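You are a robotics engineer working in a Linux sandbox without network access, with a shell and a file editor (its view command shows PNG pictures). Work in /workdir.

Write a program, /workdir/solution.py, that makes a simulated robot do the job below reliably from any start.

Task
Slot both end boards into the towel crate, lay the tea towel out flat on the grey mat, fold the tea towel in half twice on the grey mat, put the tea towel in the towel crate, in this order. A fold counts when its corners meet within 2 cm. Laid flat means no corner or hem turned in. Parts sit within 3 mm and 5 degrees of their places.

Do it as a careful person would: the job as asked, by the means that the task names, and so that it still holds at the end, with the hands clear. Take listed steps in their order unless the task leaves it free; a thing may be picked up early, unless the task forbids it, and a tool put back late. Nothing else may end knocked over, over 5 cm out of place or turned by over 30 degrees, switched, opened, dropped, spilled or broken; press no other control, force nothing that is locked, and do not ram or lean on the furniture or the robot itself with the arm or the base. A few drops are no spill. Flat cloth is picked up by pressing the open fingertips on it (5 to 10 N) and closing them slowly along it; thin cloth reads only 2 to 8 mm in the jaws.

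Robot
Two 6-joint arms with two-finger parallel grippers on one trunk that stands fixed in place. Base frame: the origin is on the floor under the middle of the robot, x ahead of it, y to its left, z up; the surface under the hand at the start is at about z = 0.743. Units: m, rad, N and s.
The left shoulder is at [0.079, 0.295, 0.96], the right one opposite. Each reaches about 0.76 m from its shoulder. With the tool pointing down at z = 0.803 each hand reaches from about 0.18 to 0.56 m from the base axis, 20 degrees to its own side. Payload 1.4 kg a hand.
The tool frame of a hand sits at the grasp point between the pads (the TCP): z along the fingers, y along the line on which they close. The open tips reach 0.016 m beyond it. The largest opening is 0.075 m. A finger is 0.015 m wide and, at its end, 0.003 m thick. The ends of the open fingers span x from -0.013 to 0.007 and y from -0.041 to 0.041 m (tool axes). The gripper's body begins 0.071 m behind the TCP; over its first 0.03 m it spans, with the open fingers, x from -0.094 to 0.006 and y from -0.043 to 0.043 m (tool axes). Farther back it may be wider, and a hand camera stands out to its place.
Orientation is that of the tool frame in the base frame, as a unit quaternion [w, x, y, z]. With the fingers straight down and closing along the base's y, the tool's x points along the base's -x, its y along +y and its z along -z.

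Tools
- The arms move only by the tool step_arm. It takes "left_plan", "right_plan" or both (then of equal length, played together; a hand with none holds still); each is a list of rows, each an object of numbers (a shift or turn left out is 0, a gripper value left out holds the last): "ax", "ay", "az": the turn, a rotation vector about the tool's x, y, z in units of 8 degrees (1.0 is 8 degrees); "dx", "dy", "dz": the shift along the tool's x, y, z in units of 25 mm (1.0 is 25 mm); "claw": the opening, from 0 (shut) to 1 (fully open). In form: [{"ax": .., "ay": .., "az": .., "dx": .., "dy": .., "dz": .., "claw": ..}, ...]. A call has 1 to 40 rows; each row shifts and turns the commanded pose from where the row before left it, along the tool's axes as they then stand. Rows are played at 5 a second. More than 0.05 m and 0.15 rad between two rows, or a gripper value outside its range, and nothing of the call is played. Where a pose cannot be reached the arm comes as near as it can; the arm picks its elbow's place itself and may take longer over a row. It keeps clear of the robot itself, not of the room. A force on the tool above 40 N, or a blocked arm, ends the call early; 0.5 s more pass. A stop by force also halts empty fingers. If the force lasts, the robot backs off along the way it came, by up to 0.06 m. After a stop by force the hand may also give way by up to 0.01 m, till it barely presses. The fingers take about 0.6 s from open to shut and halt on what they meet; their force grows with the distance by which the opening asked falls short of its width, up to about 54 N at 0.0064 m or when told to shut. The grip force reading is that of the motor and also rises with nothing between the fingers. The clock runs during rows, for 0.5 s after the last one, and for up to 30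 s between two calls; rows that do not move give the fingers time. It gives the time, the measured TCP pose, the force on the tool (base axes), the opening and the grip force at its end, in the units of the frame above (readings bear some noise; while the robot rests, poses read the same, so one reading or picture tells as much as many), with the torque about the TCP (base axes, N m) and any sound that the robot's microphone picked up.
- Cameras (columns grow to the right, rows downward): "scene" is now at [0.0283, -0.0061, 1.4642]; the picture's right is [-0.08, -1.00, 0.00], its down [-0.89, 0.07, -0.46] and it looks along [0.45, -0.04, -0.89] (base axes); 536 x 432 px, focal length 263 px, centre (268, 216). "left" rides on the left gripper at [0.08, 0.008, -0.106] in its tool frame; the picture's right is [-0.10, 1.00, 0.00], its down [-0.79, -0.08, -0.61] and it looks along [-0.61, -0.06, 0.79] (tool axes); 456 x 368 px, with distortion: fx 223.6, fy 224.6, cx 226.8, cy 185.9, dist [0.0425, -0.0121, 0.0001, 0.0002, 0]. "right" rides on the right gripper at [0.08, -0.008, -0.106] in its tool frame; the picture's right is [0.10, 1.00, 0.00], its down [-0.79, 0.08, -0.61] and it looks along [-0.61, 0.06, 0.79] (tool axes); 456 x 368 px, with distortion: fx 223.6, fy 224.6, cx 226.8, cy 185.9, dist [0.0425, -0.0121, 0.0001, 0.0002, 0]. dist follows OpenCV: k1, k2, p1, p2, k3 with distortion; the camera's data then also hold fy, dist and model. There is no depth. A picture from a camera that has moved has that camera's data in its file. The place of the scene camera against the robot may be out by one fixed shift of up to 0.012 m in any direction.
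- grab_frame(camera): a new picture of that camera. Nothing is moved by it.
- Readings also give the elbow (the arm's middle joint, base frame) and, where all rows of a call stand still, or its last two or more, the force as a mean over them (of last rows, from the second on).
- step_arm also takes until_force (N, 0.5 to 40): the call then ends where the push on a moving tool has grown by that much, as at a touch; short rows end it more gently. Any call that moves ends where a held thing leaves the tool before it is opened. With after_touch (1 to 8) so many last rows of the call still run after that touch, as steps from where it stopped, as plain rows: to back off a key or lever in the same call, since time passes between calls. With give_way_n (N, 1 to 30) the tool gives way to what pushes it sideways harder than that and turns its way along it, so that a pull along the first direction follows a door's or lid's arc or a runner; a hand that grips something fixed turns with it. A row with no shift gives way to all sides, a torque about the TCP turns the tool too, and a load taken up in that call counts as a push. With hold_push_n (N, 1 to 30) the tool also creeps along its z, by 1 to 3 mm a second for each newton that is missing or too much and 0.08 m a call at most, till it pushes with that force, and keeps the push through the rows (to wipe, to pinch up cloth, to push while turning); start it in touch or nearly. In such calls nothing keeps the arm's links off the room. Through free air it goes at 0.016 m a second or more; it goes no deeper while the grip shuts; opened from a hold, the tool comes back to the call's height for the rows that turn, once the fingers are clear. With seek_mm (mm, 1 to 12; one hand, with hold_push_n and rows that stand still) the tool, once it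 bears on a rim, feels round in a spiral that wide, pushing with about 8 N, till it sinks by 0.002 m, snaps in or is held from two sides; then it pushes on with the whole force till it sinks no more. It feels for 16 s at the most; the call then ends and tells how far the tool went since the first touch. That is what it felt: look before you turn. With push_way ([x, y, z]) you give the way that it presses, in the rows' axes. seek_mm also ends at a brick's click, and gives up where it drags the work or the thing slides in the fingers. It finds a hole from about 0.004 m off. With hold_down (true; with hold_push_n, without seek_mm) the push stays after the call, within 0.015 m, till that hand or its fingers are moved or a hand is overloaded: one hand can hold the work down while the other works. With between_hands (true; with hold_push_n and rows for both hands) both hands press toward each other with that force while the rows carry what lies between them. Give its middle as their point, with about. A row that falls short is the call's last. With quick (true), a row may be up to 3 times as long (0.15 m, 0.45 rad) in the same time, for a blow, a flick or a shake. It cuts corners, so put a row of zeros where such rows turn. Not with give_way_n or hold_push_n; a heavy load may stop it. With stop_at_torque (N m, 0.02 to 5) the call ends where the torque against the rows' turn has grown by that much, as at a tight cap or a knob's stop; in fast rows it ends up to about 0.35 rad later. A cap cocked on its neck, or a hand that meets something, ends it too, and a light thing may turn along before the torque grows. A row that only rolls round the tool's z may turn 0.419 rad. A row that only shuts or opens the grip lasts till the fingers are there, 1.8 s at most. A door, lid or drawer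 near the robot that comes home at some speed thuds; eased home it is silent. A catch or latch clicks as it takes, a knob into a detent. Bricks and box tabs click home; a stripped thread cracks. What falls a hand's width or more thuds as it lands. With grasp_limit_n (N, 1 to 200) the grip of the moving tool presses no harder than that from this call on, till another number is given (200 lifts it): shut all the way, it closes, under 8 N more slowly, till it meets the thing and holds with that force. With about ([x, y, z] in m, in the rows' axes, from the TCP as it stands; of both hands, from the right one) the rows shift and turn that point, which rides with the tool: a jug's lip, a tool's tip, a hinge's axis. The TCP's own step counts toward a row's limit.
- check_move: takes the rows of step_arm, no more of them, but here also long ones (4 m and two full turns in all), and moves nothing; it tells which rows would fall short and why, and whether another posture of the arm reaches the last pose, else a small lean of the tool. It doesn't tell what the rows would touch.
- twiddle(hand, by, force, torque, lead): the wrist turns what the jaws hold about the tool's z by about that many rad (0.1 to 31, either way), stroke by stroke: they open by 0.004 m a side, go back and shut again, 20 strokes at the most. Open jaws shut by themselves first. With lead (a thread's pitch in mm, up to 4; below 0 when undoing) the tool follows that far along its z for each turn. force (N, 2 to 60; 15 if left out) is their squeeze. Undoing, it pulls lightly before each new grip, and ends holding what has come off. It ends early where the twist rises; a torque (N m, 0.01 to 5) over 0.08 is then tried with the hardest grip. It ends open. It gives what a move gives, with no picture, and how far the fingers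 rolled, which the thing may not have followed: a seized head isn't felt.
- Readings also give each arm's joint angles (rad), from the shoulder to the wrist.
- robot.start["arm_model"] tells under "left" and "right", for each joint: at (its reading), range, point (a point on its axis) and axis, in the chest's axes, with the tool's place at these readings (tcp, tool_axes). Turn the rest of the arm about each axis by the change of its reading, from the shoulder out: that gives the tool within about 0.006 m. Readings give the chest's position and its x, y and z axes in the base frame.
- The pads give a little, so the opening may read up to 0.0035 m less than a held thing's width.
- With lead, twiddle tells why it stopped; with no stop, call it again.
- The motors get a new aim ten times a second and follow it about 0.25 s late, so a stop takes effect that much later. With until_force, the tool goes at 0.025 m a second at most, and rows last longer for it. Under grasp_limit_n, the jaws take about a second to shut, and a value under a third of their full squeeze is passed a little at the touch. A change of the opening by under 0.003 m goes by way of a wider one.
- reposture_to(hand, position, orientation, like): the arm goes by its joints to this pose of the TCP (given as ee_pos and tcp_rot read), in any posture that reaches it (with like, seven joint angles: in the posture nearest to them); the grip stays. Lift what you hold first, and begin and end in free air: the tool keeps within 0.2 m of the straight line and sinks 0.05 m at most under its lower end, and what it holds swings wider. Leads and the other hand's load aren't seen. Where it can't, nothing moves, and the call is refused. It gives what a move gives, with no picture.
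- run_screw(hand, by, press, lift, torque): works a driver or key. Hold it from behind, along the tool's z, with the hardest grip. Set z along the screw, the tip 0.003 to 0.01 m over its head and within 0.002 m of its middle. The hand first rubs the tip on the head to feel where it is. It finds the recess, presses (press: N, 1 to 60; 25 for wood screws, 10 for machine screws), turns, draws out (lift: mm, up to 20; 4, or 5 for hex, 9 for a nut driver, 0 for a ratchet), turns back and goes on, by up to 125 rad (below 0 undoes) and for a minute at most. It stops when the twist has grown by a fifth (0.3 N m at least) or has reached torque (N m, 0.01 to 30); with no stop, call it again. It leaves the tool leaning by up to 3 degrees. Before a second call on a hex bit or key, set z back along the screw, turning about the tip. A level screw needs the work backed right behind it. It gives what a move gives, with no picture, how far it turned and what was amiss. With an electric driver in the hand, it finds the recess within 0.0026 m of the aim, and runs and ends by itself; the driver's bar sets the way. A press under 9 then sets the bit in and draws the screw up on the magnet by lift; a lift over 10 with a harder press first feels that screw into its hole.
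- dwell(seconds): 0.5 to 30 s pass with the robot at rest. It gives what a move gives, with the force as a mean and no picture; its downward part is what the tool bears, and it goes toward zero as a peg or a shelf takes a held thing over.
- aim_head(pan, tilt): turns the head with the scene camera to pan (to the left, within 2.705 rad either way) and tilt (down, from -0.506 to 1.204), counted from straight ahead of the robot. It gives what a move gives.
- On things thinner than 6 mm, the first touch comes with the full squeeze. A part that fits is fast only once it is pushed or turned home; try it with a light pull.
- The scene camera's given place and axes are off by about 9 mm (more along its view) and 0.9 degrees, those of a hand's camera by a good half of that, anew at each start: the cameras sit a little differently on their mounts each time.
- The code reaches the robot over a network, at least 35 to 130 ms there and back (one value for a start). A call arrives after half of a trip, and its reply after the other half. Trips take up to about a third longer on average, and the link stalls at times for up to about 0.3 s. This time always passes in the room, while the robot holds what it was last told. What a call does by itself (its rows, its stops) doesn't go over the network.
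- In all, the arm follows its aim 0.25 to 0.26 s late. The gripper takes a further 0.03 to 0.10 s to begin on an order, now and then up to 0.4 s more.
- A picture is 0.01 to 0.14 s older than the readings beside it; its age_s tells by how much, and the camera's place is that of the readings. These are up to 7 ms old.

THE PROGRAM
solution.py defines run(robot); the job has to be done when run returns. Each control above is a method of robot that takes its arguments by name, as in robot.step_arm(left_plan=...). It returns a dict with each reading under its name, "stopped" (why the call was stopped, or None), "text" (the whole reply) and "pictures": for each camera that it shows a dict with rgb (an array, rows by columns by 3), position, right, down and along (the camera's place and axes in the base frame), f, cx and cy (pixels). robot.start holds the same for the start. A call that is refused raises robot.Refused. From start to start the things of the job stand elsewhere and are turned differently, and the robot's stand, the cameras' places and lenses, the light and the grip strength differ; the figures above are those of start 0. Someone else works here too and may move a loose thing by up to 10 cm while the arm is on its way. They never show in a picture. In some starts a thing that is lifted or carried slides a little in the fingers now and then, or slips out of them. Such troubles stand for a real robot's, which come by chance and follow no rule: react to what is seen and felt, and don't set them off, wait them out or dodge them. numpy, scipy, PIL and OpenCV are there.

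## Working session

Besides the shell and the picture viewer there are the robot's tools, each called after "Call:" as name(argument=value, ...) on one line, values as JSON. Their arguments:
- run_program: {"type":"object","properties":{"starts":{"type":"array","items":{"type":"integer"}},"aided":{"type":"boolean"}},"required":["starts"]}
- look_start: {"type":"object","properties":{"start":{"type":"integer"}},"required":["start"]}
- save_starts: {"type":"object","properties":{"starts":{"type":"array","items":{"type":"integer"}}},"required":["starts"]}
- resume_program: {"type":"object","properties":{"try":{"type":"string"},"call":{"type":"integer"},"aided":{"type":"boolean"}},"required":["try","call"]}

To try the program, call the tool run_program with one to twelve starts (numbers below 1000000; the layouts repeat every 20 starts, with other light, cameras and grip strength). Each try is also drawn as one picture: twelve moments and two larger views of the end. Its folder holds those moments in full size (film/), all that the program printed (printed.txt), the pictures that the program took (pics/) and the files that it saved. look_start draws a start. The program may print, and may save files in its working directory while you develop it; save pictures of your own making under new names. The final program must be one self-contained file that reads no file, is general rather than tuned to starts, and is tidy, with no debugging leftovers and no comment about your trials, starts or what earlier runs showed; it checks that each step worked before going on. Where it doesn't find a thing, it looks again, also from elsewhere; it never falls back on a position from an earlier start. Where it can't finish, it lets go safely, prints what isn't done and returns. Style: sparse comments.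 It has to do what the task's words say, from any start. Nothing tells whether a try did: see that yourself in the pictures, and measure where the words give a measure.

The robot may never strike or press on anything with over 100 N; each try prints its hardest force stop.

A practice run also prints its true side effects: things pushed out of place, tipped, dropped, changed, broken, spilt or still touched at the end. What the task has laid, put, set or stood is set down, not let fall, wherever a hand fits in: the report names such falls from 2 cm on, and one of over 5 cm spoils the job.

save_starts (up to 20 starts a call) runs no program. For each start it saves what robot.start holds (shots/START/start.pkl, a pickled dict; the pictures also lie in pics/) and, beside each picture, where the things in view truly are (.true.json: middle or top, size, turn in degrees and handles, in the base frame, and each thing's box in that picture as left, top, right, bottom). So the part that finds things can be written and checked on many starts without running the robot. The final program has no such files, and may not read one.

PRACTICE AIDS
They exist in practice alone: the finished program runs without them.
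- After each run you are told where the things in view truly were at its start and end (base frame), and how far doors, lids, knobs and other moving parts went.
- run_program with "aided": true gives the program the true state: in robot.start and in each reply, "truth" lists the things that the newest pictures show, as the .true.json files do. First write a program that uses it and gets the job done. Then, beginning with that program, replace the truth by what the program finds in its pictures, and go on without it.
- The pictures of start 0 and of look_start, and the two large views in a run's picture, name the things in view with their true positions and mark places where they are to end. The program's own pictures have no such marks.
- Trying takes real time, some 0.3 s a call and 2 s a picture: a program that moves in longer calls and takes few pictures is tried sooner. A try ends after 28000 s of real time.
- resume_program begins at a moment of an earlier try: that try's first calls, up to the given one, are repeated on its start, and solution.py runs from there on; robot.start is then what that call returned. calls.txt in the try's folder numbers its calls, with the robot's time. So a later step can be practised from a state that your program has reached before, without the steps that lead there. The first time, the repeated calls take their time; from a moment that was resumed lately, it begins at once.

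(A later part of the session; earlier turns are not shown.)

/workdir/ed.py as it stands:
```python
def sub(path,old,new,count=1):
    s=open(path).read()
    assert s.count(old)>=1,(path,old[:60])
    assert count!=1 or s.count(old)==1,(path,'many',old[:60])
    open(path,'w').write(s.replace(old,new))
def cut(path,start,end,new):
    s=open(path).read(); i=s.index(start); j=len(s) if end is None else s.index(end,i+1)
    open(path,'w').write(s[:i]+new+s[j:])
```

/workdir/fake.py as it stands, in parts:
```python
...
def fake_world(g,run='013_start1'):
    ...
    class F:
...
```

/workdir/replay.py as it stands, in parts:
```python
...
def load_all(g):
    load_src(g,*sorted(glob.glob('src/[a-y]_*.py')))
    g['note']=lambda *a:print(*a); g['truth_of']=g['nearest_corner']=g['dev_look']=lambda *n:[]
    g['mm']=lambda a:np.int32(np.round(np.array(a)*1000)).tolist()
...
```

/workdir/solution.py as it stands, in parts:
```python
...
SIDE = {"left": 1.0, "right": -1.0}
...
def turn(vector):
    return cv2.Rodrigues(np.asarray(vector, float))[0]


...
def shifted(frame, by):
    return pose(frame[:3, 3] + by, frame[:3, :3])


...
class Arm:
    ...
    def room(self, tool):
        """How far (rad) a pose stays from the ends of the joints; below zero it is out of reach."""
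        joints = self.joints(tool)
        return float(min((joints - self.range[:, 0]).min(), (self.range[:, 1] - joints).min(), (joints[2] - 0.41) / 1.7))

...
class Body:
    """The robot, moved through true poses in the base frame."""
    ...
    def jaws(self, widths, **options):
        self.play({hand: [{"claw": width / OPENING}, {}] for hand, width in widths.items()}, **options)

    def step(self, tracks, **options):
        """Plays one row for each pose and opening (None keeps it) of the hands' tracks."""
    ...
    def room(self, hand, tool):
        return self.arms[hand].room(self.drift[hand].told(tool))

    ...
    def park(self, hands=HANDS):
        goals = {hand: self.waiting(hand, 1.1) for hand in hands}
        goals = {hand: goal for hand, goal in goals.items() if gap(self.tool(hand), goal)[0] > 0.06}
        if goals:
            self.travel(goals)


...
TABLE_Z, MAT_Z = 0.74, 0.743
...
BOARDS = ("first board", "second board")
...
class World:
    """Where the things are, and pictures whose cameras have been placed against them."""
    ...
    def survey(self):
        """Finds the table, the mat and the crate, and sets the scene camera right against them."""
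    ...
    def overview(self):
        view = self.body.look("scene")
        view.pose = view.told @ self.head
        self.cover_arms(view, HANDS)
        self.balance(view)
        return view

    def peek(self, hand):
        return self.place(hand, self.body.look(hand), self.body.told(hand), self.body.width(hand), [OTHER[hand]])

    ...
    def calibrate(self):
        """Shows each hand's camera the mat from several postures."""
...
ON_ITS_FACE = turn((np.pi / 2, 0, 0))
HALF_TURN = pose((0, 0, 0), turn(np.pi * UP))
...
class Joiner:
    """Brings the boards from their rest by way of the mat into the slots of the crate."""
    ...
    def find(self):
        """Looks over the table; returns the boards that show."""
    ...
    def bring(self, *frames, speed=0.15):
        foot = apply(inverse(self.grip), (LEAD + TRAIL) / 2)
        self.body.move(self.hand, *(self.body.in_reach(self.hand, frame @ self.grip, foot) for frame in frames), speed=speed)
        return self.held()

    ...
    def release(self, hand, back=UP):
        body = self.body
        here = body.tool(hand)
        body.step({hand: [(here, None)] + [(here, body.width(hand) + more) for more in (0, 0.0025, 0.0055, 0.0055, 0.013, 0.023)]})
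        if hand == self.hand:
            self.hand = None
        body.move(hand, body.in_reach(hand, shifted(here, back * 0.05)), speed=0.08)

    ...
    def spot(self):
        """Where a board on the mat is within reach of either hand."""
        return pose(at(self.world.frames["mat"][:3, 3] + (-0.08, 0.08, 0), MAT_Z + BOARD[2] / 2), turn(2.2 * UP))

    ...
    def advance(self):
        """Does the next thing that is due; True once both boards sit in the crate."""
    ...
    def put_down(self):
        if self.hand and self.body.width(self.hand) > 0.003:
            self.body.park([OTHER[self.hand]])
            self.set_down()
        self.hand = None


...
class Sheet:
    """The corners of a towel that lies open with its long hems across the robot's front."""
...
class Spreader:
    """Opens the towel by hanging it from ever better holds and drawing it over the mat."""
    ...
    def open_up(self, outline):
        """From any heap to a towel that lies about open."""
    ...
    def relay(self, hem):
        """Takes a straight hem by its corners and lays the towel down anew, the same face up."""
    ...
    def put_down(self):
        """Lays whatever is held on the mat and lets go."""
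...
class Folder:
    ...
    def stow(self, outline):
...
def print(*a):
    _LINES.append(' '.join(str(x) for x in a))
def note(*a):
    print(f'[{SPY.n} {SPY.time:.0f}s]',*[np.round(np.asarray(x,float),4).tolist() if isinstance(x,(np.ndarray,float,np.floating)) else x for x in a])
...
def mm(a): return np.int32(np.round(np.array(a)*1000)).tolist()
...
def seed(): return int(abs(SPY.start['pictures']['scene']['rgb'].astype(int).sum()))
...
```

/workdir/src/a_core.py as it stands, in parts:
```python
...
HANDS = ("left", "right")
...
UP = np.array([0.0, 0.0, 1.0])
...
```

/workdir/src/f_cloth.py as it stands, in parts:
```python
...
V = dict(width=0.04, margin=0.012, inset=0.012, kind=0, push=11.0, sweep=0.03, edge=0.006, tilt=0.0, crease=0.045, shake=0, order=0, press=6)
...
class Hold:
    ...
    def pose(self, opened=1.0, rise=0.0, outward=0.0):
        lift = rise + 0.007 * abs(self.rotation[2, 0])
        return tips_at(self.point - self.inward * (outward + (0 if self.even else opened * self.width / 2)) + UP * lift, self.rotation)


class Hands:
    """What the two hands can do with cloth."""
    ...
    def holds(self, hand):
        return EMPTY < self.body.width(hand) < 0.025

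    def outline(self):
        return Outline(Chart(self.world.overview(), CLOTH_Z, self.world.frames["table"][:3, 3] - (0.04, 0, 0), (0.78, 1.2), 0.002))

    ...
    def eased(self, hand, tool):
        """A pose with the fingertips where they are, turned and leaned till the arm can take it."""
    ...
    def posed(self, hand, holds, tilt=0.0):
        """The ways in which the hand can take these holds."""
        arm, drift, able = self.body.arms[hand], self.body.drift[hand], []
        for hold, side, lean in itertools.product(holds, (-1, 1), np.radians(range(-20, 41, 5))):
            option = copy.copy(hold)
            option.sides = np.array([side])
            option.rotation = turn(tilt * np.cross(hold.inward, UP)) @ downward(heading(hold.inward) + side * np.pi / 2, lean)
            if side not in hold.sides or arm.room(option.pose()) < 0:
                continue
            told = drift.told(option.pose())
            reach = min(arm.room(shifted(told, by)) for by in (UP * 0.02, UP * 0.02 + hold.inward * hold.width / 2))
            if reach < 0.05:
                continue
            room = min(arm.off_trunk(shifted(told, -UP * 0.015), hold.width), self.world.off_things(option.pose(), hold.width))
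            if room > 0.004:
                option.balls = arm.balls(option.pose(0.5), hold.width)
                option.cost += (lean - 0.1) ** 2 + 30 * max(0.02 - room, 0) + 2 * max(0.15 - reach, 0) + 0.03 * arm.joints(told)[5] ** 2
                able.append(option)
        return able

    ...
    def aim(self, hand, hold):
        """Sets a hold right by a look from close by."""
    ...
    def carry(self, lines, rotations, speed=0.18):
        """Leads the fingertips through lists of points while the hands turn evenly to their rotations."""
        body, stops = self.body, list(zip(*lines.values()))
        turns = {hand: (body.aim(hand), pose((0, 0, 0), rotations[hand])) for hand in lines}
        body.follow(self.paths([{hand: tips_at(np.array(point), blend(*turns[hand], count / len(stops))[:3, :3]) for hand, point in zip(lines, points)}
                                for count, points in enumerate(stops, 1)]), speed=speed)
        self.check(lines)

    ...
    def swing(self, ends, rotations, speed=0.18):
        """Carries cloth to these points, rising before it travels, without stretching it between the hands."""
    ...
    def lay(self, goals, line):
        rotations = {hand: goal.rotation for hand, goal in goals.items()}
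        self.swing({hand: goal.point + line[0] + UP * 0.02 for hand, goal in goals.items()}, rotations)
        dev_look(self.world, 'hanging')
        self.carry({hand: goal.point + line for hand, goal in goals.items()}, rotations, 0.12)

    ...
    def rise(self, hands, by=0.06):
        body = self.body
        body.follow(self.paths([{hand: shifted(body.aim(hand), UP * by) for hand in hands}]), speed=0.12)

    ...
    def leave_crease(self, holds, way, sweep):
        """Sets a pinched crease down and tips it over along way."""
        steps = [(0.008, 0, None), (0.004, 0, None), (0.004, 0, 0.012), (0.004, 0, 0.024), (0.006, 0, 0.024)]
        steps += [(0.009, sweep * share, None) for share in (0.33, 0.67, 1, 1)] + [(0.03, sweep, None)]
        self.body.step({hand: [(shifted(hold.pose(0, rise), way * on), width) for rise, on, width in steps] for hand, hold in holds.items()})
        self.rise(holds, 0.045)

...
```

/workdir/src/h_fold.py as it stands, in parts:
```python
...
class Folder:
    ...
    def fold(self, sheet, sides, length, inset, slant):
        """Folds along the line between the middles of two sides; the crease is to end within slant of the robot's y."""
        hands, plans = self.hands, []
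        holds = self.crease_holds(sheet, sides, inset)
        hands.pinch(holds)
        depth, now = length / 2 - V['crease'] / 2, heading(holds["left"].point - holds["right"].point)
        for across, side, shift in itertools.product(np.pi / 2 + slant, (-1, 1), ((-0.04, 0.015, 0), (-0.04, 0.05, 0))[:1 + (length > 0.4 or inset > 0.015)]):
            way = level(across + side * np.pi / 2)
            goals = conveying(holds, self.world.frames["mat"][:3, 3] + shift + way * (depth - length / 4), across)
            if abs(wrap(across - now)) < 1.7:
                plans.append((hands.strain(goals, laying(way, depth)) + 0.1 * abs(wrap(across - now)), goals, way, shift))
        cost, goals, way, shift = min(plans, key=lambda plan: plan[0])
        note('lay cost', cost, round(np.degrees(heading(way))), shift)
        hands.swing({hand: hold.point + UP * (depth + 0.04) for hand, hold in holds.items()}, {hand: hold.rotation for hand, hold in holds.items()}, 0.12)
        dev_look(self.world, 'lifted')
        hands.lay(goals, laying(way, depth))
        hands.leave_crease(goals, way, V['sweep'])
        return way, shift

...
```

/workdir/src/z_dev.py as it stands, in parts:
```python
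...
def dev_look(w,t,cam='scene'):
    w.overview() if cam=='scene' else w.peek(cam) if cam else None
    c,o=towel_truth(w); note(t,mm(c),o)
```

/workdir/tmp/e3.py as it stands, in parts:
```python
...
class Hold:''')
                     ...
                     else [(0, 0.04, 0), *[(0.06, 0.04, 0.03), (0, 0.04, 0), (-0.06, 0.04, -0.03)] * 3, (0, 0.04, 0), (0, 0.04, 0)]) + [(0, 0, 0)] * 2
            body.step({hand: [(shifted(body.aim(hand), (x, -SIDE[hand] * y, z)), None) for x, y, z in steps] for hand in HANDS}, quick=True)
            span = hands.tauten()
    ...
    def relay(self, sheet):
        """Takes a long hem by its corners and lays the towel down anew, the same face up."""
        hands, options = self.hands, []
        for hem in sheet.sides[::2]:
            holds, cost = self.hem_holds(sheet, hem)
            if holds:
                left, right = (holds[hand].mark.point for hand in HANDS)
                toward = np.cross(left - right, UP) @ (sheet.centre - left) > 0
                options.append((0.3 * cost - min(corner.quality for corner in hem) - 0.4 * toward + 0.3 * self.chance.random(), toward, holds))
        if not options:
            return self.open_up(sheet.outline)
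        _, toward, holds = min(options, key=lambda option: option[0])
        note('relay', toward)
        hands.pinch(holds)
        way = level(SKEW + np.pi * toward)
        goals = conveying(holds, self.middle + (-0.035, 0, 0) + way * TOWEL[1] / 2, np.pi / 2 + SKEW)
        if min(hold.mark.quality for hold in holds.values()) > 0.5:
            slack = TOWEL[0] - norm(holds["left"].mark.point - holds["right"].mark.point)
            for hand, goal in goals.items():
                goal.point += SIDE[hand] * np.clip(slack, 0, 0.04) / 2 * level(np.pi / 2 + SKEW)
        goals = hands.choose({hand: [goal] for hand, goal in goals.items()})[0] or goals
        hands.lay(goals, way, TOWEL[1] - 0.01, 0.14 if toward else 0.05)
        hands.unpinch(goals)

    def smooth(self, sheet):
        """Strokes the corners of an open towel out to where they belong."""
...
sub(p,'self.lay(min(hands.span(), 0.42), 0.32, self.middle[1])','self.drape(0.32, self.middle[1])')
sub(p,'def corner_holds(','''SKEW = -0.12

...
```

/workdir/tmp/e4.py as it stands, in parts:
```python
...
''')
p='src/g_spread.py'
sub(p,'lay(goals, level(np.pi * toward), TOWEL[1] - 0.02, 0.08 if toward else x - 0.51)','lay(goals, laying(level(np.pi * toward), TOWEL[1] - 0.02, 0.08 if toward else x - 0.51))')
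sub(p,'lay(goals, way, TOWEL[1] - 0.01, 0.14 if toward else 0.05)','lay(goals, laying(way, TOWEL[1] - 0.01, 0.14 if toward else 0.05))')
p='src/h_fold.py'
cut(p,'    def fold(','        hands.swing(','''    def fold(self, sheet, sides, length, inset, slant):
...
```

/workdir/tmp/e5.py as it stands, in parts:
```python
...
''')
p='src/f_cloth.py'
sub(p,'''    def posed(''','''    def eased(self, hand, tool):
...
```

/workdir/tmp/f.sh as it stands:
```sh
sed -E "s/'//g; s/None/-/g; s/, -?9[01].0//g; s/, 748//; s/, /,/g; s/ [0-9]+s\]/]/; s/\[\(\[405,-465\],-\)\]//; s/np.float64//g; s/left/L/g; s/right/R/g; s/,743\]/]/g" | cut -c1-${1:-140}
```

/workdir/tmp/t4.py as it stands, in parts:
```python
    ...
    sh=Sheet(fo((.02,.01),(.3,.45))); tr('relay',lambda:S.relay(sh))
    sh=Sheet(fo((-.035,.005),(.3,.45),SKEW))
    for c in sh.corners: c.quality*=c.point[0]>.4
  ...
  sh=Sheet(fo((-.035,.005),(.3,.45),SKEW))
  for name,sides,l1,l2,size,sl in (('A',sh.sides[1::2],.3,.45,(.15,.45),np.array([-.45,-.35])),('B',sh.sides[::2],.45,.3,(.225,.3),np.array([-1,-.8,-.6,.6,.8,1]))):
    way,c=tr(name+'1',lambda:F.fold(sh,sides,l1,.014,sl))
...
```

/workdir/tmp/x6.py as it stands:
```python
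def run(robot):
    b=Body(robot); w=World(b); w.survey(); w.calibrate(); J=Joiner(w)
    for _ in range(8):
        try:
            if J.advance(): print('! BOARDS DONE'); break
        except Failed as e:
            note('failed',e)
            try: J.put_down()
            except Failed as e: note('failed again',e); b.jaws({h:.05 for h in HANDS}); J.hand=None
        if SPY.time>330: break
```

```bash
cd /workdir && cat > tmp/e6.py <<'E'
from ed import *
sub('src/g_spread.py','SKEW = -0.12','SKEW = -0.2')
sub('src/g_spread.py','self.middle + (-0.035, 0, 0) + way','self.middle + (-0.015, 0, 0) + way')
p='src/h_fold.py'
cut(p,'        hands.swing({hand: hold.point + UP * (depth + 0.04)','        hands.lay(goals','''        hands.rise(HANDS, 0.025)
''')
sub(p,'''((-0.04, 0.015, 0), (-0.04, 0.05, 0))[:1 + (length > 0.4 or inset > 0.015)]''','''((-0.03, 0.01, 0), (-0.03, 0.05, 0))[:1 + (length > 0.4 or inset > 0.015)]''')
p='src/f_cloth.py'
sub(p,"for by in (UP * 0.02, UP * 0.02 + hold.inward * hold.width / 2))","for by in (UP * 0.04, UP * 0.02 + hold.inward * hold.width / 2 * (not hold.even)))")
sub(p,"            if reach < 0.05:","            if reach < 0.04:")
s=open('tmp/t4.py').read().replace('-.035,.005','-.015,.005').replace('[-.45,-.35]','[-.55,-.65]').replace('[-1,-.8,-.6,.6,.8,1]','[-.8,-.65,-.5,.5,.65,.8]')
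open('tmp/t4.py','w').write(s)
E
./py tmp/e6.py; ./py tmp/t4.py 016_start12 016_start1 > tmp/o1.txt & ./py tmp/t4.py 016_start0 013_start4 > tmp/o2.txt; wait; cat tmp/o1.txt tmp/o2.txt | grep -v "hang\|smooth\|^relay\|^away\| relay [TF]\|^open" | uniq -w 30
```

```text
===== 016_start12 [ 0.4635 -0.071   0.74  ]
  tight unpinch relay right [ 0.525 -0.297  0.747] [ 0.72   0.218 -0.003]
  tight unpinch relay left [0.607 0.126 0.772] [0.003 0.193 0.172]
A1
    crease cost 0.09519011203363291
    lay cost 0.40349044738631784 148 (-0.03, 0.01, 0)
A2
    crease cost 0.7614632920781086
    lay cost 0.1021107491351824 0 (-0.03, 0.01, 0)
stow
  tight follow carry right [ 0.398 -0.182  1.048] [0.01  0.136 0.269]
B1
    crease cost 0.38714071843473236
    lay cost 0.3142728443077256 -151 (-0.03, 0.01, 0)
B2
    crease cost 0.5369057170670128
    lay cost 0.13802144703020588 0 (-0.03, 0.05, 0)
  tight leave_crease fold left [0.473 0.081 0.767] [-0.004  0.119  0.188]
stow
  tight follow carry right [ 0.404 -0.218  0.971] [0.01  0.151 0.186]
405.0 30.83039164543152
===== 016_start1 [ 0.4472 -0.0614  0.74  ]
  tight unpinch relay right [ 0.519 -0.298  0.742] [ 0.664  0.218 -0.003]
A1
    crease cost 0.1012277805917305
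    lay cost 0.12563227525448256 -32 (-0.03, 0.01, 0)
  tight leave_crease fold left [0.563 0.09  0.77 ] [-0.005  0.156  0.343]
A2
    crease cost 0.8067691234506317
    lay cost 0.20796179506530765 -160 (-0.03, 0.01, 0)
stow
  tight follow carry right [ 0.433 -0.178  1.038] [0.01  0.138 0.277]
B1
    crease cost 0.27904867851544174
    lay cost 0.36875432473223985 -151 (-0.03, 0.05, 0)
B2
    crease cost 0.34263336580005443
    lay cost 0.07327450919352428 -20 (-0.03, 0.05, 0)
  tight leave_crease fold left [0.527 0.033 0.795] [-0.005  0.132  0.309]
stow
391.4 34.590394496917725
===== 016_start0 [ 0.4499 -0.0832  0.74  ]
  tight unpinch relay right [ 0.526 -0.296  0.742] [ 0.517  0.235 -0.003]
  tight unpinch relay left [0.606 0.119 0.777] [0.01  0.191 0.192]
A1
    crease cost 0.10215943578816397
    lay cost 0.1601962305758052 -32 (-0.03, 0.01, 0)
  tight leave_crease fold left [0.553 0.098 0.764] [-0.004  0.155  0.251]
A2
    crease cost 0.8236269572412225
    lay cost 0.10208241256890678 0 (-0.03, 0.05, 0)
stow
  tight follow carry right [ 0.4   -0.164  1.038] [0.01  0.143 0.285]
B1
    crease cost 0.3687233769946053
    lay cost 0.3916887674152033 -151 (-0.03, 0.05, 0)
B2
    crease cost 0.4426871450504453
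    lay cost 0.08303156601753718 -20 (-0.03, 0.05, 0)
  tight leave_crease fold left [0.509 0.043 0.769] [-0.004  0.125  0.216]
stow
395.6 33.39251756668091
===== 013_start4 [ 0.4692 -0.0664  0.74  ]
  tight unpinch relay right [ 0.541 -0.293  0.744] [ 0.62   0.222 -0.003]
A1
    crease cost 0.10035012384022203
    lay cost 0.1140658170431884 -32 (-0.03, 0.01, 0)
  tight leave_crease fold left [0.562 0.11  0.765] [-0.005  0.163  0.234]
A2
    crease cost 0.8003243207806479
    lay cost 0.10215245018580088 0 (-0.03, 0.01, 0)
stow
  tight follow carry right [ 0.416 -0.181  1.038] [0.01  0.146 0.268]
B1
    crease cost 0.37029023249777826
    lay cost 0.34047159835555035 -151 (-0.03, 0.01, 0)
B2
    crease cost 0.48055839109849374
    lay cost 0.10828949310712258 -20 (-0.03, 0.05, 0)
  tight leave_crease fold left [0.512 0.054 0.768] [-0.005  0.11   0.237]
stow
395.6 37.34019422531128
```

```bash
cd /workdir && cat > tmp/e7.py <<'E'
from ed import *
sub('src/g_spread.py','self.middle + (-0.015, 0, 0) + way','self.middle + ((-0.015, 0, 0) if toward else (-0.025, 0.014, 0)) + way')
p='src/f_cloth.py'
sub(p,'''        self.body.step({hand: [(shifted(hold.pose(0, rise), way * on), width) for rise, on, width in steps] for hand, hold in holds.items()})''',
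'''        self.body.step({hand: [(self.eased(hand, shifted(hold.pose(0, rise), way * on)), width) for rise, on, width in steps]
                        for hand, hold in holds.items()})''')
sub('src/g_spread.py','''[(shifted(body.aim(hand), (x, -SIDE[hand] * y, z)), None)''','''[(hands.eased(hand, shifted(body.aim(hand), (x, -SIDE[hand] * y, z))), None)''')
E
./py tmp/e7.py
cat > tmp/x5.py <<'E'

def run(robot):
    b=Body(robot); w=World(b); w.survey(); w.calibrate(); J=Joiner(w)
    rng=np.random.default_rng(seed()); pick=lambda *a:float(rng.choice(a))
    if rng.random()<.3:
        def topple():
            del J.set_down; note('TOPPLE')
            goal=max((J.spot()@s for s in (np.eye(4),HALF_TURN)),key=lambda f:b.room(J.hand,f@J.grip))
            J.carry(shifted(goal,UP*.015)); J.bring(shifted(goal@pose((0,0,0),turn((pick(-.5,.5),0,0))),-UP*.003),speed=.03); b.jaws({J.hand:.07}); J.release(J.hand)
        J.set_down=topple
    for _ in range(10):
        try:
            if J.advance(): print('! BOARDS DONE',round(SPY.time)); break
        except Failed as e:
            note('failed',e)
            try: J.put_down()
            except Failed as e: note('failed again',e); b.jaws({h:.075 for h in HANDS}); J.hand=None
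    H=Hands(w); S=Spreader(H); F=Folder(H)
    def both(t): w.peek('left'); dev_look(w,t,'right')
    def sheet(t):
        b.park(); sh=Sheet(H.outline()); dev_look(w,'%s %.2f %s %s'%(t,sh.share,[round(c.quality,1) for c in sh.corners],mm(sh.lengths.T.ravel())),None); return sh
    relays=0; smoothed=False
    while SPY.time<640:
        try:
            sh=sheet('look')
            V.update(width=pick(.032,.042),margin=pick(.008,.014),kind=pick(0,0,1),shake=pick(0,1,2),press=pick(4,8),sweep=pick(0,.03),crease=pick(.04,.06),order=pick(0,1),edge=pick(.006,-.008)); V['tilt']=.08*(V['edge']<0)
            good=sh.square>.3 and sh.share>.86 or relays>2 and sh.share>.9
            if good and not smoothed: note('VAR press',V['press']); smoothed=True; S.smooth(sh)
            elif good:
                note('VAR',{k:V[k] for k in('order','crease','sweep','edge')}); relays=0; smoothed=False
                if V['order']: F.fold(sh,sh.sides[::2],.45,.014,np.array([-.8,-.65,-.5,.5,.65,.8]))
                else: F.fold(sh,sh.sides[1::2],.3,.014,np.array([-.55,-.65]))
                both('laid'); sh=sheet('FOLD1')
                way,_=F.fold(sh,sh.sides[::2],.3 if V['order'] else .45,.02,np.linspace(-1.4,1.4,9))
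                both('laid'); sh=sheet('FOLD2')
                F.stow(sh,max(sh.sides,key=lambda s:(s[0].point+s[1].point)@way)); w.peek('right'); sheet('STOWED')
            elif sh.share>.62:
                note('VAR',{k:V[k] for k in('width','margin','kind','press')}); relays+=1; smoothed=False; S.relay(sh); both('RELAID')
            else: note('VAR shake',V['shake']); S.open_up(sh.outline)
        except Failed as e:
            note('failed',e)
            try: S.put_down()
            except Failed as e: note('failed again',e); b.jaws({h:.05 for h in HANDS})
    b.park(); w.overview()
E
./mkall tmp/x5.py; cat > tmp/t4b.py <<'E'
from fake import *
load_all(globals()); note=lambda *a:None
L,b,w,goto,R=fake_world(globals()); t=time.time()
J=Joiner(w); P=J.find(); J.find=lambda:b.park() or P; J.sight=lambda *a:None; R.held=.007
for ang,y in((2.2,0),(.5,-.25)):
    w.frames[P[0]]=pose((.4,y,MAT_Z+.004),turn(ang*UP)@ON_ITS_FACE); J.advance(); print(w.frames[P[0]].round(3)[:3])
for k in range(6):
    if J.advance(): break
print('boards',k,R.rows/5,time.time()-t)
E
./py tmp/t4b.py & ./py tmp/t4.py 016_start1 | grep "tight\|FAIL\|close\|Error"; wait; python3 -m pyflakes solution.py 2>/dev/null | head
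```

```text
[[-0.589 -0.808  0.     0.367]
 [ 0.808 -0.589 -0.     0.018]
 [ 0.     0.     1.     0.77 ]]
[[-0.589 -0.808 -0.     0.367]
 [ 0.808 -0.589  0.     0.018]
 [-0.     0.     1.     0.77 ]]
boards 5 299.2 9.767978429794312Traceback (most recent call last):
  File "/workdir/tmp/t4.py", line 14, in <module>
    tr('open',lambda:S.open_up(o))
    ~~^^^^^^^^^^^^^^^^^^^^^^^^^^^^
  File "/workdir/tmp/t4.py", line 11, in tr
    try: return f()
                ~^^
  File "/workdir/tmp/t4.py", line 14, in <lambda>
    tr('open',lambda:S.open_up(o))
                     ~~~~~~~~~^^^
  File "src/g_spread.py", line 121, in open_up
    if self.hang() > 0.36:
       ~~~~~~~~~^^
  File "src/g_spread.py", line 90, in hang
    body.step({hand: [(hands.eased(hand, shifted(body.aim(hand), (x, -SIDE[hand] * y, z))), None) for x, y, z in steps] for hand in HANDS}, quick=True)
    ~~~~~~~~~^^^^^^^^^^^^^^^^^^^^^^^^^^^^^^^^^^^^^^^^^^^^^^^^^^^^^^^^^^^^^^^^^^^^^^^^^^^^^^^^^^^^^^^^^^^^^^^^^^^^^^^^^^^^^^^^^^^^^^^^^^^^^^^^^^^^^^^^^^
  File "src/b_motion.py", line 99, in step
    reason = self.play(rows, **options)
  File "src/b_motion.py", line 79, in play
    self.state = self.robot.step_arm(**{hand + "_plan": plan for hand, plan in rows.items()}, **options)
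                 ~~~~~~~~~~~~~~~~~~~^^^^^^^^^^^^^^^^^^^^^^^^^^^^^^^^^^^^^^^^^^^^^^^^^^^^^^^^^^^^^^^^^^^^
  File "/workdir/fake.py", line 16, in step_arm
    assert np.linalg.norm(d)<.05*(1+2*('quick' in kw)) and np.linalg.norm(a)<.15,(d,a)
           ^^^^^^^^^^^^^^^^^^^^^^^^^^^^^^^^^^^^^^^^^^^^^^^^^^^^^^^^^^^^^^^^^^^^^
AssertionError: (array([-0.0642, -0.0007,  0.0051]), array([ 0.1074, -0.2209,  0.0019]))
```

```bash
cd /workdir && sed -i "s/np.linalg.norm(a)<.15,/np.linalg.norm(a)<.15*(1+2*('quick' in kw)),/" fake.py && ./py tmp/t4.py 016_start1 2>&1 | grep "tight\|FAIL\|close\|Error" | uniq -w 30; ./mkall tmp/x5.py; python3 -c "import ast;ast.parse(open('solution.py').read())"; grep -c "" solution.py
```

```text
  tight follow carry right [ 0.433 -0.178  1.038] [0.01  0.138 0.277]
1969
```

Call:
run_program(starts=[0,1,2,3,4,5,6,7,11,12,13,18], aided=true)

```text
start 0: the program ran to its end; ended at 644 s after 338 calls; force stops 0; side effects: none; picture: runs/018_start0/film.png
truly, at the start (base frame, m): end board middle [0.254, 0.306, 0.778], turned -67.0 degrees; end board middle [0.3, 0.326, 0.778], turned -67.0 degrees; tea towel middle [0.498, 0.309, 0.759], its own corners [[0.451, 0.386, 0.741], [0.403, 0.274, 0.741], [0.595, 0.3, 0.741], [0.554, 0.376, 0.741]], 24% lying open; grey mat top [0.445, -0.07, 0.743], turned -90.0 degrees; towel crate top [0.405, -0.465, 0.748], turned -90.0 degrees; board rest middle [0.277, 0.316, 0.75], turned -67.0 degrees
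truly, at the end (base frame, m): end board middle [0.185, -0.427, 0.783], turned 95.0 degrees; end board middle [0.514, -0.398, 0.783], turned 95.0 degrees; tea towel middle [0.319, -0.363, 0.77], its own corners [[0.369, -0.488, 0.75], [0.346, -0.424, 0.752], [0.406, -0.271, 0.747], [0.346, -0.266, 0.744]], 26% lying open; grey mat top [0.445, -0.07, 0.743], turned -90.0 degrees; towel crate top [0.35, -0.413, 0.75], turned -85.0 degrees; towel crate middle [0.35, -0.413, 0.772], turned -85.0 degrees; board rest middle [0.276, 0.316, 0.75], turned -67.0 degrees
! BOARDS DONE 228
wall 1089 cpu 48

start 1: the program ran to its end; ended at 653 s after 332 calls; force stops 0; side effects: none; picture: runs/018_start1/film.png
truly, at the start (base frame, m): end board middle [0.223, 0.329, 0.778], turned -82.0 degrees; end board middle [0.273, 0.336, 0.778], turned -82.0 degrees; tea towel middle [0.498, 0.309, 0.759], its own corners [[0.451, 0.386, 0.741], [0.403, 0.274, 0.741], [0.595, 0.3, 0.741], [0.554, 0.376, 0.741]], 24% lying open; grey mat top [0.445, -0.07, 0.743], turned -90.0 degrees; towel crate top [0.405, -0.465, 0.748], turned -90.0 degrees; board rest middle [0.248, 0.332, 0.75], turned -82.0 degrees
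truly, at the end (base frame, m): end board middle [0.234, -0.469, 0.781], turned 90.0 degrees; end board middle [0.564, -0.473, 0.781], turned -90.0 degrees; tea towel middle [0.348, -0.196, 0.763], its own corners [[0.353, -0.179, 0.748], [0.412, -0.211, 0.744], [0.417, -0.242, 0.746], [0.382, -0.219, 0.744]], 15% lying open; grey mat top [0.445, -0.07, 0.743], turned -90.0 degrees; towel crate top [0.4, -0.47, 0.748], turned -91.0 degrees; board rest middle [0.247, 0.332, 0.75], turned -82.0 degrees; towel crate middle [0.4, -0.47, 0.77], turned -91.0 degrees
! BOARDS DONE 196
wall 1126 cpu 51

start 2: the program ran to its end; ended at 661 s after 372 calls; force stops 0; side effects: none; picture: runs/018_start2/film.png
truly, at the start (base frame, m): end board middle [0.265, 0.355, 0.778], turned -102.0 degrees; end board middle [0.314, 0.344, 0.778], turned -102.0 degrees; tea towel middle [0.498, 0.309, 0.759], its own corners [[0.451, 0.386, 0.741], [0.403, 0.274, 0.741], [0.595, 0.3, 0.741], [0.554, 0.376, 0.741]], 24% lying open; grey mat top [0.445, -0.07, 0.743], turned -90.0 degrees; towel crate top [0.405, -0.465, 0.748], turned -90.0 degrees; board rest middle [0.29, 0.35, 0.75], turned -102.0 degrees
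truly, at the end (base frame, m): end board middle [0.563, -0.463, 0.781], turned 91.0 degrees; end board middle [0.232, -0.466, 0.781], turned -89.0 degrees; tea towel middle [0.451, -0.037, 0.752], its own corners [[0.571, 0.107, 0.749], [0.492, 0.101, 0.745], [0.261, -0.151, 0.745], [0.529, -0.257, 0.744]], 60% lying open; grey mat top [0.445, -0.07, 0.743], turned -90.0 degrees; towel crate top [0.397, -0.464, 0.748], turned -89.0 degrees; towel crate middle [0.397, -0.464, 0.77], turned -89.0 degrees; board rest middle [0.288, 0.35, 0.75], turned -100.0 degrees
! BOARDS DONE 412
wall 965 cpu 47

start 3: the program ran to its end; ended at 667 s after 344 calls; force stops 0; side effects: none; picture: runs/018_start3/film.png
truly, at the start (base frame, m): end board middle [0.29, 0.353, 0.778], turned -81.0 degrees; end board middle [0.339, 0.36, 0.778], turned -81.0 degrees; tea towel middle [0.498, 0.309, 0.759], its own corners [[0.451, 0.386, 0.741], [0.403, 0.274, 0.741], [0.595, 0.3, 0.741], [0.554, 0.376, 0.741]], 24% lying open; grey mat top [0.445, -0.07, 0.743], turned -90.0 degrees; towel crate top [0.405, -0.465, 0.748], turned -90.0 degrees; board rest middle [0.315, 0.357, 0.75], turned -81.0 degrees
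truly, at the end (base frame, m): end board middle [0.24, -0.465, 0.781], turned 90.0 degrees; end board middle [0.57, -0.465, 0.781], turned -90.0 degrees; tea towel middle [0.428, -0.028, 0.752], its own corners [[0.52, 0.095, 0.744], [0.319, 0.091, 0.752], [0.291, -0.167, 0.744], [0.538, -0.22, 0.744]], 61% lying open; grey mat top [0.445, -0.07, 0.743], turned -90.0 degrees; towel crate top [0.405, -0.465, 0.748], turned -90.0 degrees; board rest middle [0.312, 0.356, 0.75], turned -78.0 degrees; towel crate middle [0.405, -0.465, 0.77], turned -90.0 degrees
! BOARDS DONE 176
wall 1228 cpu 51

start 4: the program ran to its end; ended at 699 s after 356 calls; force stops 0; side effects: none; picture: runs/018_start4/film.png
truly, at the start (base frame, m): end board middle [0.297, 0.355, 0.778], turned -92.0 degrees; end board middle [0.347, 0.353, 0.778], turned -92.0 degrees; tea towel middle [0.498, 0.309, 0.759], its own corners [[0.451, 0.386, 0.741], [0.403, 0.274, 0.741], [0.595, 0.3, 0.741], [0.554, 0.376, 0.741]], 24% lying open; grey mat top [0.445, -0.07, 0.743], turned -90.0 degrees; towel crate top [0.405, -0.465, 0.748], turned -90.0 degrees; board rest middle [0.322, 0.354, 0.75], turned -92.0 degrees
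truly, at the end (base frame, m): end board middle [0.298, 0.355, 0.778], turned -93.0 degrees; end board middle [0.591, -0.468, 0.773], turned -90.0 degrees; tea towel middle [0.559, -0.066, 0.751], its own corners [[0.513, 0.125, 0.759], [0.418, 0.03, 0.751], [0.522, -0.261, 0.759], [0.519, -0.054, 0.753]], 36% lying open; grey mat top [0.445, -0.07, 0.743], turned -90.0 degrees; towel crate top [0.405, -0.465, 0.748], turned -90.0 degrees; board rest middle [0.323, 0.354, 0.75], turned -93.0 degrees; towel crate middle [0.405, -0.465, 0.77], turned -90.0 degrees
wall 1454 cpu 67

start 5: the program ran to its end; ended at 659 s after 351 calls; force stops 0; side effects: none; picture: runs/018_start5/film.png
truly, at the start (base frame, m): end board middle [0.237, 0.328, 0.778], turned -96.0 degrees; end board middle [0.287, 0.323, 0.778], turned -96.0 degrees; tea towel middle [0.498, 0.309, 0.759], its own corners [[0.451, 0.386, 0.741], [0.403, 0.274, 0.741], [0.595, 0.3, 0.741], [0.554, 0.376, 0.741]], 24% lying open; grey mat top [0.445, -0.07, 0.743], turned -90.0 degrees; towel crate top [0.405, -0.465, 0.748], turned -90.0 degrees; board rest middle [0.262, 0.326, 0.75], turned -96.0 degrees; towel crate middle [0.405, -0.465, 0.77], turned -90.0 degrees
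truly, at the end (base frame, m): end board middle [0.591, -0.469, 0.773], turned -90.0 degrees; end board middle [0.629, -0.469, 0.744], turned -90.0 degrees; tea towel middle [0.504, -0.049, 0.752], its own corners [[0.553, 0.12, 0.744], [0.574, 0.075, 0.761], [0.315, -0.187, 0.744], [0.584, -0.238, 0.744]], 50% lying open; grey mat top [0.445, -0.07, 0.743], turned -90.0 degrees; towel crate top [0.405, -0.465, 0.748], turned -90.0 degrees; towel crate middle [0.405, -0.465, 0.77], turned -90.0 degrees; board rest middle [0.261, 0.326, 0.75], turned -96.0 degrees
wall 1294 cpu 54

start 6: the program ran to its end; ended at 666 s after 336 calls; force stops 0; side effects: none; picture: runs/018_start6/film.png
truly, at the start (base frame, m): end board middle [0.275, 0.32, 0.778], turned -83.0 degrees; end board middle [0.324, 0.327, 0.778], turned -83.0 degrees; tea towel middle [0.498, 0.309, 0.759], its own corners [[0.451, 0.386, 0.741], [0.403, 0.274, 0.741], [0.595, 0.3, 0.741], [0.554, 0.376, 0.741]], 24% lying open; grey mat top [0.445, -0.07, 0.743], turned -90.0 degrees; towel crate top [0.405, -0.465, 0.748], turned -90.0 degrees; board rest middle [0.3, 0.324, 0.75], turned -83.0 degrees
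truly, at the end (base frame, m): end board middle [0.24, -0.464, 0.781], turned 90.0 degrees; end board middle [0.57, -0.466, 0.781], turned 90.0 degrees; tea towel middle [0.418, -0.024, 0.75], its own corners [[0.538, -0.24, 0.744], [0.251, -0.213, 0.759], [0.38, 0.107, 0.744], [0.564, 0.118, 0.769]], 76% lying open; grey mat top [0.445, -0.07, 0.743], turned -90.0 degrees; towel crate top [0.405, -0.465, 0.748], turned -90.0 degrees; towel crate middle [0.405, -0.465, 0.77], turned -90.0 degrees; board rest middle [0.299, 0.323, 0.75], turned -82.0 degrees
! BOARDS DONE 233
wall 1001 cpu 48

start 7: the program ran to its end; ended at 763 s after 380 calls; force stops 0; side effects: none; picture: runs/018_start7/film.png
truly, at the start (base frame, m): end board middle [0.298, 0.356, 0.778], turned -84.0 degrees; end board middle [0.348, 0.361, 0.778], turned -84.0 degrees; tea towel middle [0.498, 0.309, 0.759], its own corners [[0.451, 0.386, 0.741], [0.403, 0.274, 0.741], [0.595, 0.3, 0.741], [0.554, 0.376, 0.741]], 24% lying open; grey mat top [0.445, -0.07, 0.743], turned -90.0 degrees; towel crate top [0.405, -0.465, 0.748], turned -90.0 degrees; board rest middle [0.323, 0.358, 0.75], turned -84.0 degrees; towel crate middle [0.405, -0.465, 0.77], turned -90.0 degrees
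truly, at the end (base frame, m): end board middle [0.24, -0.465, 0.781], turned 90.0 degrees; end board middle [0.57, -0.465, 0.781], turned -90.0 degrees; tea towel middle [0.397, -0.287, 0.759], its own corners [[0.493, -0.323, 0.743], [0.429, -0.288, 0.788], [0.478, -0.207, 0.766], [0.539, -0.245, 0.744]], 20% lying open; grey mat top [0.445, -0.07, 0.743], turned -90.0 degrees; towel crate top [0.405, -0.465, 0.748], turned -90.0 degrees; board rest middle [0.322, 0.358, 0.75], turned -84.0 degrees; towel crate middle [0.405, -0.465, 0.77], turned -90.0 degrees
! BOARDS DONE 182
wall 1325 cpu 53

start 11: the program ran to its end; ended at 770 s after 428 calls; force stops 0; side effects: none; picture: runs/018_start11/film.png
truly, at the start (base frame, m): end board middle [0.248, 0.348, 0.778], turned -80.0 degrees; end board middle [0.298, 0.357, 0.778], turned -80.0 degrees; tea towel middle [0.498, 0.309, 0.759], its own corners [[0.451, 0.386, 0.741], [0.403, 0.274, 0.741], [0.595, 0.3, 0.741], [0.554, 0.376, 0.741]], 24% lying open; grey mat top [0.445, -0.07, 0.743], turned -90.0 degrees; towel crate top [0.405, -0.465, 0.748], turned -90.0 degrees; board rest middle [0.273, 0.352, 0.75], turned -80.0 degrees; towel crate middle [0.405, -0.465, 0.77], turned -90.0 degrees
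truly, at the end (base frame, m): end board middle [0.236, -0.462, 0.781], turned 94.0 degrees; end board middle [0.589, -0.252, 0.747], turned 13.0 degrees; tea towel middle [0.448, -0.055, 0.748], its own corners [[0.343, 0.134, 0.744], [0.552, 0.104, 0.751], [0.587, -0.262, 0.752], [0.293, -0.243, 0.759]], 85% lying open; grey mat top [0.445, -0.07, 0.743], turned -90.0 degrees; towel crate top [0.401, -0.452, 0.748], turned -86.0 degrees; board rest middle [0.273, 0.352, 0.75], turned -79.0 degrees; towel crate middle [0.401, -0.452, 0.77], turned -86.0 degrees
wall 1188 cpu 52

start 12: the program ran to its end; ended at 840 s after 430 calls; force stops 0; side effects: none; picture: runs/018_start12/film.png
truly, at the start (base frame, m): end board middle [0.289, 0.331, 0.778], turned -100.0 degrees; end board middle [0.338, 0.322, 0.778], turned -100.0 degrees; tea towel middle [0.498, 0.309, 0.759], its own corners [[0.451, 0.386, 0.741], [0.403, 0.274, 0.741], [0.595, 0.3, 0.741], [0.554, 0.376, 0.741]], 24% lying open; grey mat top [0.445, -0.07, 0.743], turned -90.0 degrees; towel crate top [0.405, -0.465, 0.748], turned -90.0 degrees; board rest middle [0.314, 0.326, 0.75], turned -100.0 degrees
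truly, at the end (base frame, m): end board middle [0.24, -0.464, 0.781], turned 90.0 degrees; end board middle [0.57, -0.466, 0.781], turned -90.0 degrees; tea towel middle [0.482, -0.046, 0.754], its own corners [[0.524, -0.019, 0.744], [0.564, -0.263, 0.754], [0.579, 0.12, 0.745], [0.274, 0.091, 0.744]], 46% lying open; grey mat top [0.445, -0.07, 0.743], turned -90.0 degrees; towel crate top [0.405, -0.465, 0.748], turned -90.0 degrees; towel crate middle [0.405, -0.465, 0.77], turned -90.0 degrees; board rest middle [0.31, 0.327, 0.75], turned -100.0 degrees
! BOARDS DONE 175
wall 1582 cpu 58

start 13: the program ran to its end; ended at 762 s after 376 calls; force stops 0; side effects: none; picture: runs/018_start13/film.png
truly, at the start (base frame, m): end board middle [0.277, 0.35, 0.778], turned -110.0 degrees; end board middle [0.324, 0.333, 0.778], turned -110.0 degrees; tea towel middle [0.498, 0.309, 0.759], its own corners [[0.451, 0.386, 0.741], [0.403, 0.274, 0.741], [0.595, 0.3, 0.741], [0.554, 0.376, 0.741]], 24% lying open; grey mat top [0.445, -0.07, 0.743], turned -90.0 degrees; towel crate top [0.405, -0.465, 0.748], turned -90.0 degrees; board rest middle [0.301, 0.342, 0.75], turned -110.0 degrees; towel crate middle [0.405, -0.465, 0.77], turned -90.0 degrees
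truly, at the end (base frame, m): end board middle [0.239, -0.465, 0.781], turned 90.0 degrees; end board middle [0.569, -0.466, 0.781], turned -90.0 degrees; tea towel middle [0.402, 0.008, 0.76], its own corners [[0.369, 0.073, 0.744], [0.478, -0.102, 0.748], [0.501, -0.112, 0.744], [0.379, 0.099, 0.746]], 21% lying open; grey mat top [0.445, -0.07, 0.743], turned -90.0 degrees; towel crate top [0.405, -0.465, 0.748], turned -90.0 degrees; towel crate middle [0.405, -0.465, 0.77], turned -90.0 degrees; board rest middle [0.3, 0.342, 0.75], turned -110.0 degrees
! BOARDS DONE 175
wall 1428 cpu 52

start 18: the program ran to its end; ended at 696 s after 462 calls; force stops 0; side effects: none; picture: runs/018_start18/film.png
truly, at the start (base frame, m): end board middle [0.217, 0.347, 0.778], turned -95.0 degrees; end board middle [0.267, 0.343, 0.778], turned -95.0 degrees; tea towel middle [0.498, 0.309, 0.759], its own corners [[0.451, 0.386, 0.741], [0.403, 0.274, 0.741], [0.595, 0.3, 0.741], [0.554, 0.376, 0.741]], 24% lying open; grey mat top [0.445, -0.07, 0.743], turned -90.0 degrees; towel crate top [0.405, -0.465, 0.748], turned -90.0 degrees; board rest middle [0.242, 0.345, 0.75], turned -95.0 degrees
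truly, at the end (base frame, m): end board middle [0.24, -0.465, 0.781], turned 90.0 degrees; end board middle [0.571, -0.467, 0.781], turned -90.0 degrees; tea towel middle [0.445, -0.076, 0.747], its own corners [[0.587, 0.114, 0.744], [0.279, 0.126, 0.744], [0.309, -0.255, 0.744], [0.577, -0.246, 0.744]], 88% lying open; grey mat top [0.445, -0.07, 0.743], turned -90.0 degrees; towel crate top [0.406, -0.466, 0.748], turned -90.0 degrees; board rest middle [0.241, 0.345, 0.75], turned -94.0 degrees; towel crate middle [0.406, -0.466, 0.77], turned -90.0 degrees
wall 831 cpu 47
```

```bash
cd /workdir; for s in 0 1 2 3 4 5 6 7 11 12 13 18; do echo "== $s: $(sed '/look /,$d' runs/018_start$s/out.txt | grep -E 'failed|TOPPLE' | sed -E 's/ [0-9]+s\]/]/; s/failed //; s/the (first|second) board//' | cut -c1-70 | tr '\n' ';')"; done; sed '/look /,$d' runs/018_start4/out.txt | sed -n '8,26p' | bash tmp/f.sh 170
```

```text
== 0: [29] TOPPLE;
== 1: [30] stopped in row 6 (left hand): the held thing left the tool; the c;
== 2: [131]  does not find its slots;
== 3: 
== 4: [58]  is out of reach;[59]  is out of reach;[60]  is out of reach;[61]  is out of reach;[62]  is out of reach;[63]  is out of reach;[64]  is out of reach;[65]  is out of reach;
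== 5: [43]  has slipped out of the hand;[103]  is out of reach;[104]  is out of reach;[105] no loose board is to be seen;[106]  is out of reach;[107]  is out of reach;
== 6: [29] TOPPLE;
== 7: 
== 11: [154]  does not find its slots;[169] stopped in row 13 (right hand): the held thing left the tool; th;[229]  sticks in its slots;[231] again stopped in row 13 (right hand): the held thing left the to;[234]  is out of reach;[235]  is out of reach;
== 12: 
== 13: 
== 18: [240]  does not find its slots;[339]  does not find its slots;
[32] stood [0,1,-5] [-1.4,1.2,0.4] [([298,355,778],-93.0,0),([369,16,778],-55.0,1)]
[36]   fits [(0.85,[323,359,776]),(1.0,[394,19,776])]
[36]   fits [(0.85,[323,359,776])]
[36] boards [[394,19,776],[323,359,776]] [0,1] [([298,355,778],-93.0,0),([368,16,776],-55.0,0)]
[38]   sight {first board: (150,1.0)} [([298,355,778],-93.0,0),([368,16,776],-55.0,0)] 
[42] took R 0.0074 [1,-3,2]
[45]   sight {first board: (57,0.6),crate: (108,0.88)} [([298,355,778],-93.0,0),([570,-466,846],14)] 
[45]   grip [21,-4,24] [-0.2017,0.105,0.3625] [-1,1,0]
[46]   ease (-3.5,2.5,4.5) (-7,-35) 0 [-2,4,6] [-4,2,4] [-6,-34] [([576,-465,849],15)] 
[47]   ease (-3.5,2.5,4.5) (17,-13) 0 [-2,4,7] [-3,9,9] [11,-17] [([581,-466,831],16)] 
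[47]   ease (-3.5,-1.5,4.5) (17,-13) 0 [-2,4,7] [-3,9,9] [11,-17] [([581,-466,831],16)] 
[51]   ease (1.5,-,4.5) (17,-13) 3 [6,4,1] [0,9,4] [17,-14] [([579,-468,827],-88.0,16)] 
[52]   ease (-,-,-) (17,17) 0 [6,4,1] [3,12,9] [17,12] [([583,-467,815],-89.0,16)] 
[52]   ease (-,-,-1.5) (17,17) 0 [6,4,1] [3,12,9] [17,12] [([583,-467,815],-89.0,16)] 
[53]   ease (-,0,0) (30,30) 0 [3,-9,-9] [4,9,9] [23,24] [([587,-468,807],4)] 
[54]   ease (-,-,-) ((78.71784290360317),(78.71784290360317)) 0 [2,-4,-4] [3,13,13] [59,60] [([589,-468,773],4)] 
[58]   fits [(0.18,[591,-463,781]),(0.87,[323,359,776]),(0.53,[617,-465,776]),(0.43,[650,-465,746])]
[58]   fits [(0.18,[591,-463,781]),(0.53,[617,-465,776]),(0.43,[650,-465,746])]
[58] boards [[323,359,776],[617,-465,776]] [0,1] [([298,355,778],-93.0,0),([591,-468,773],0)]
```

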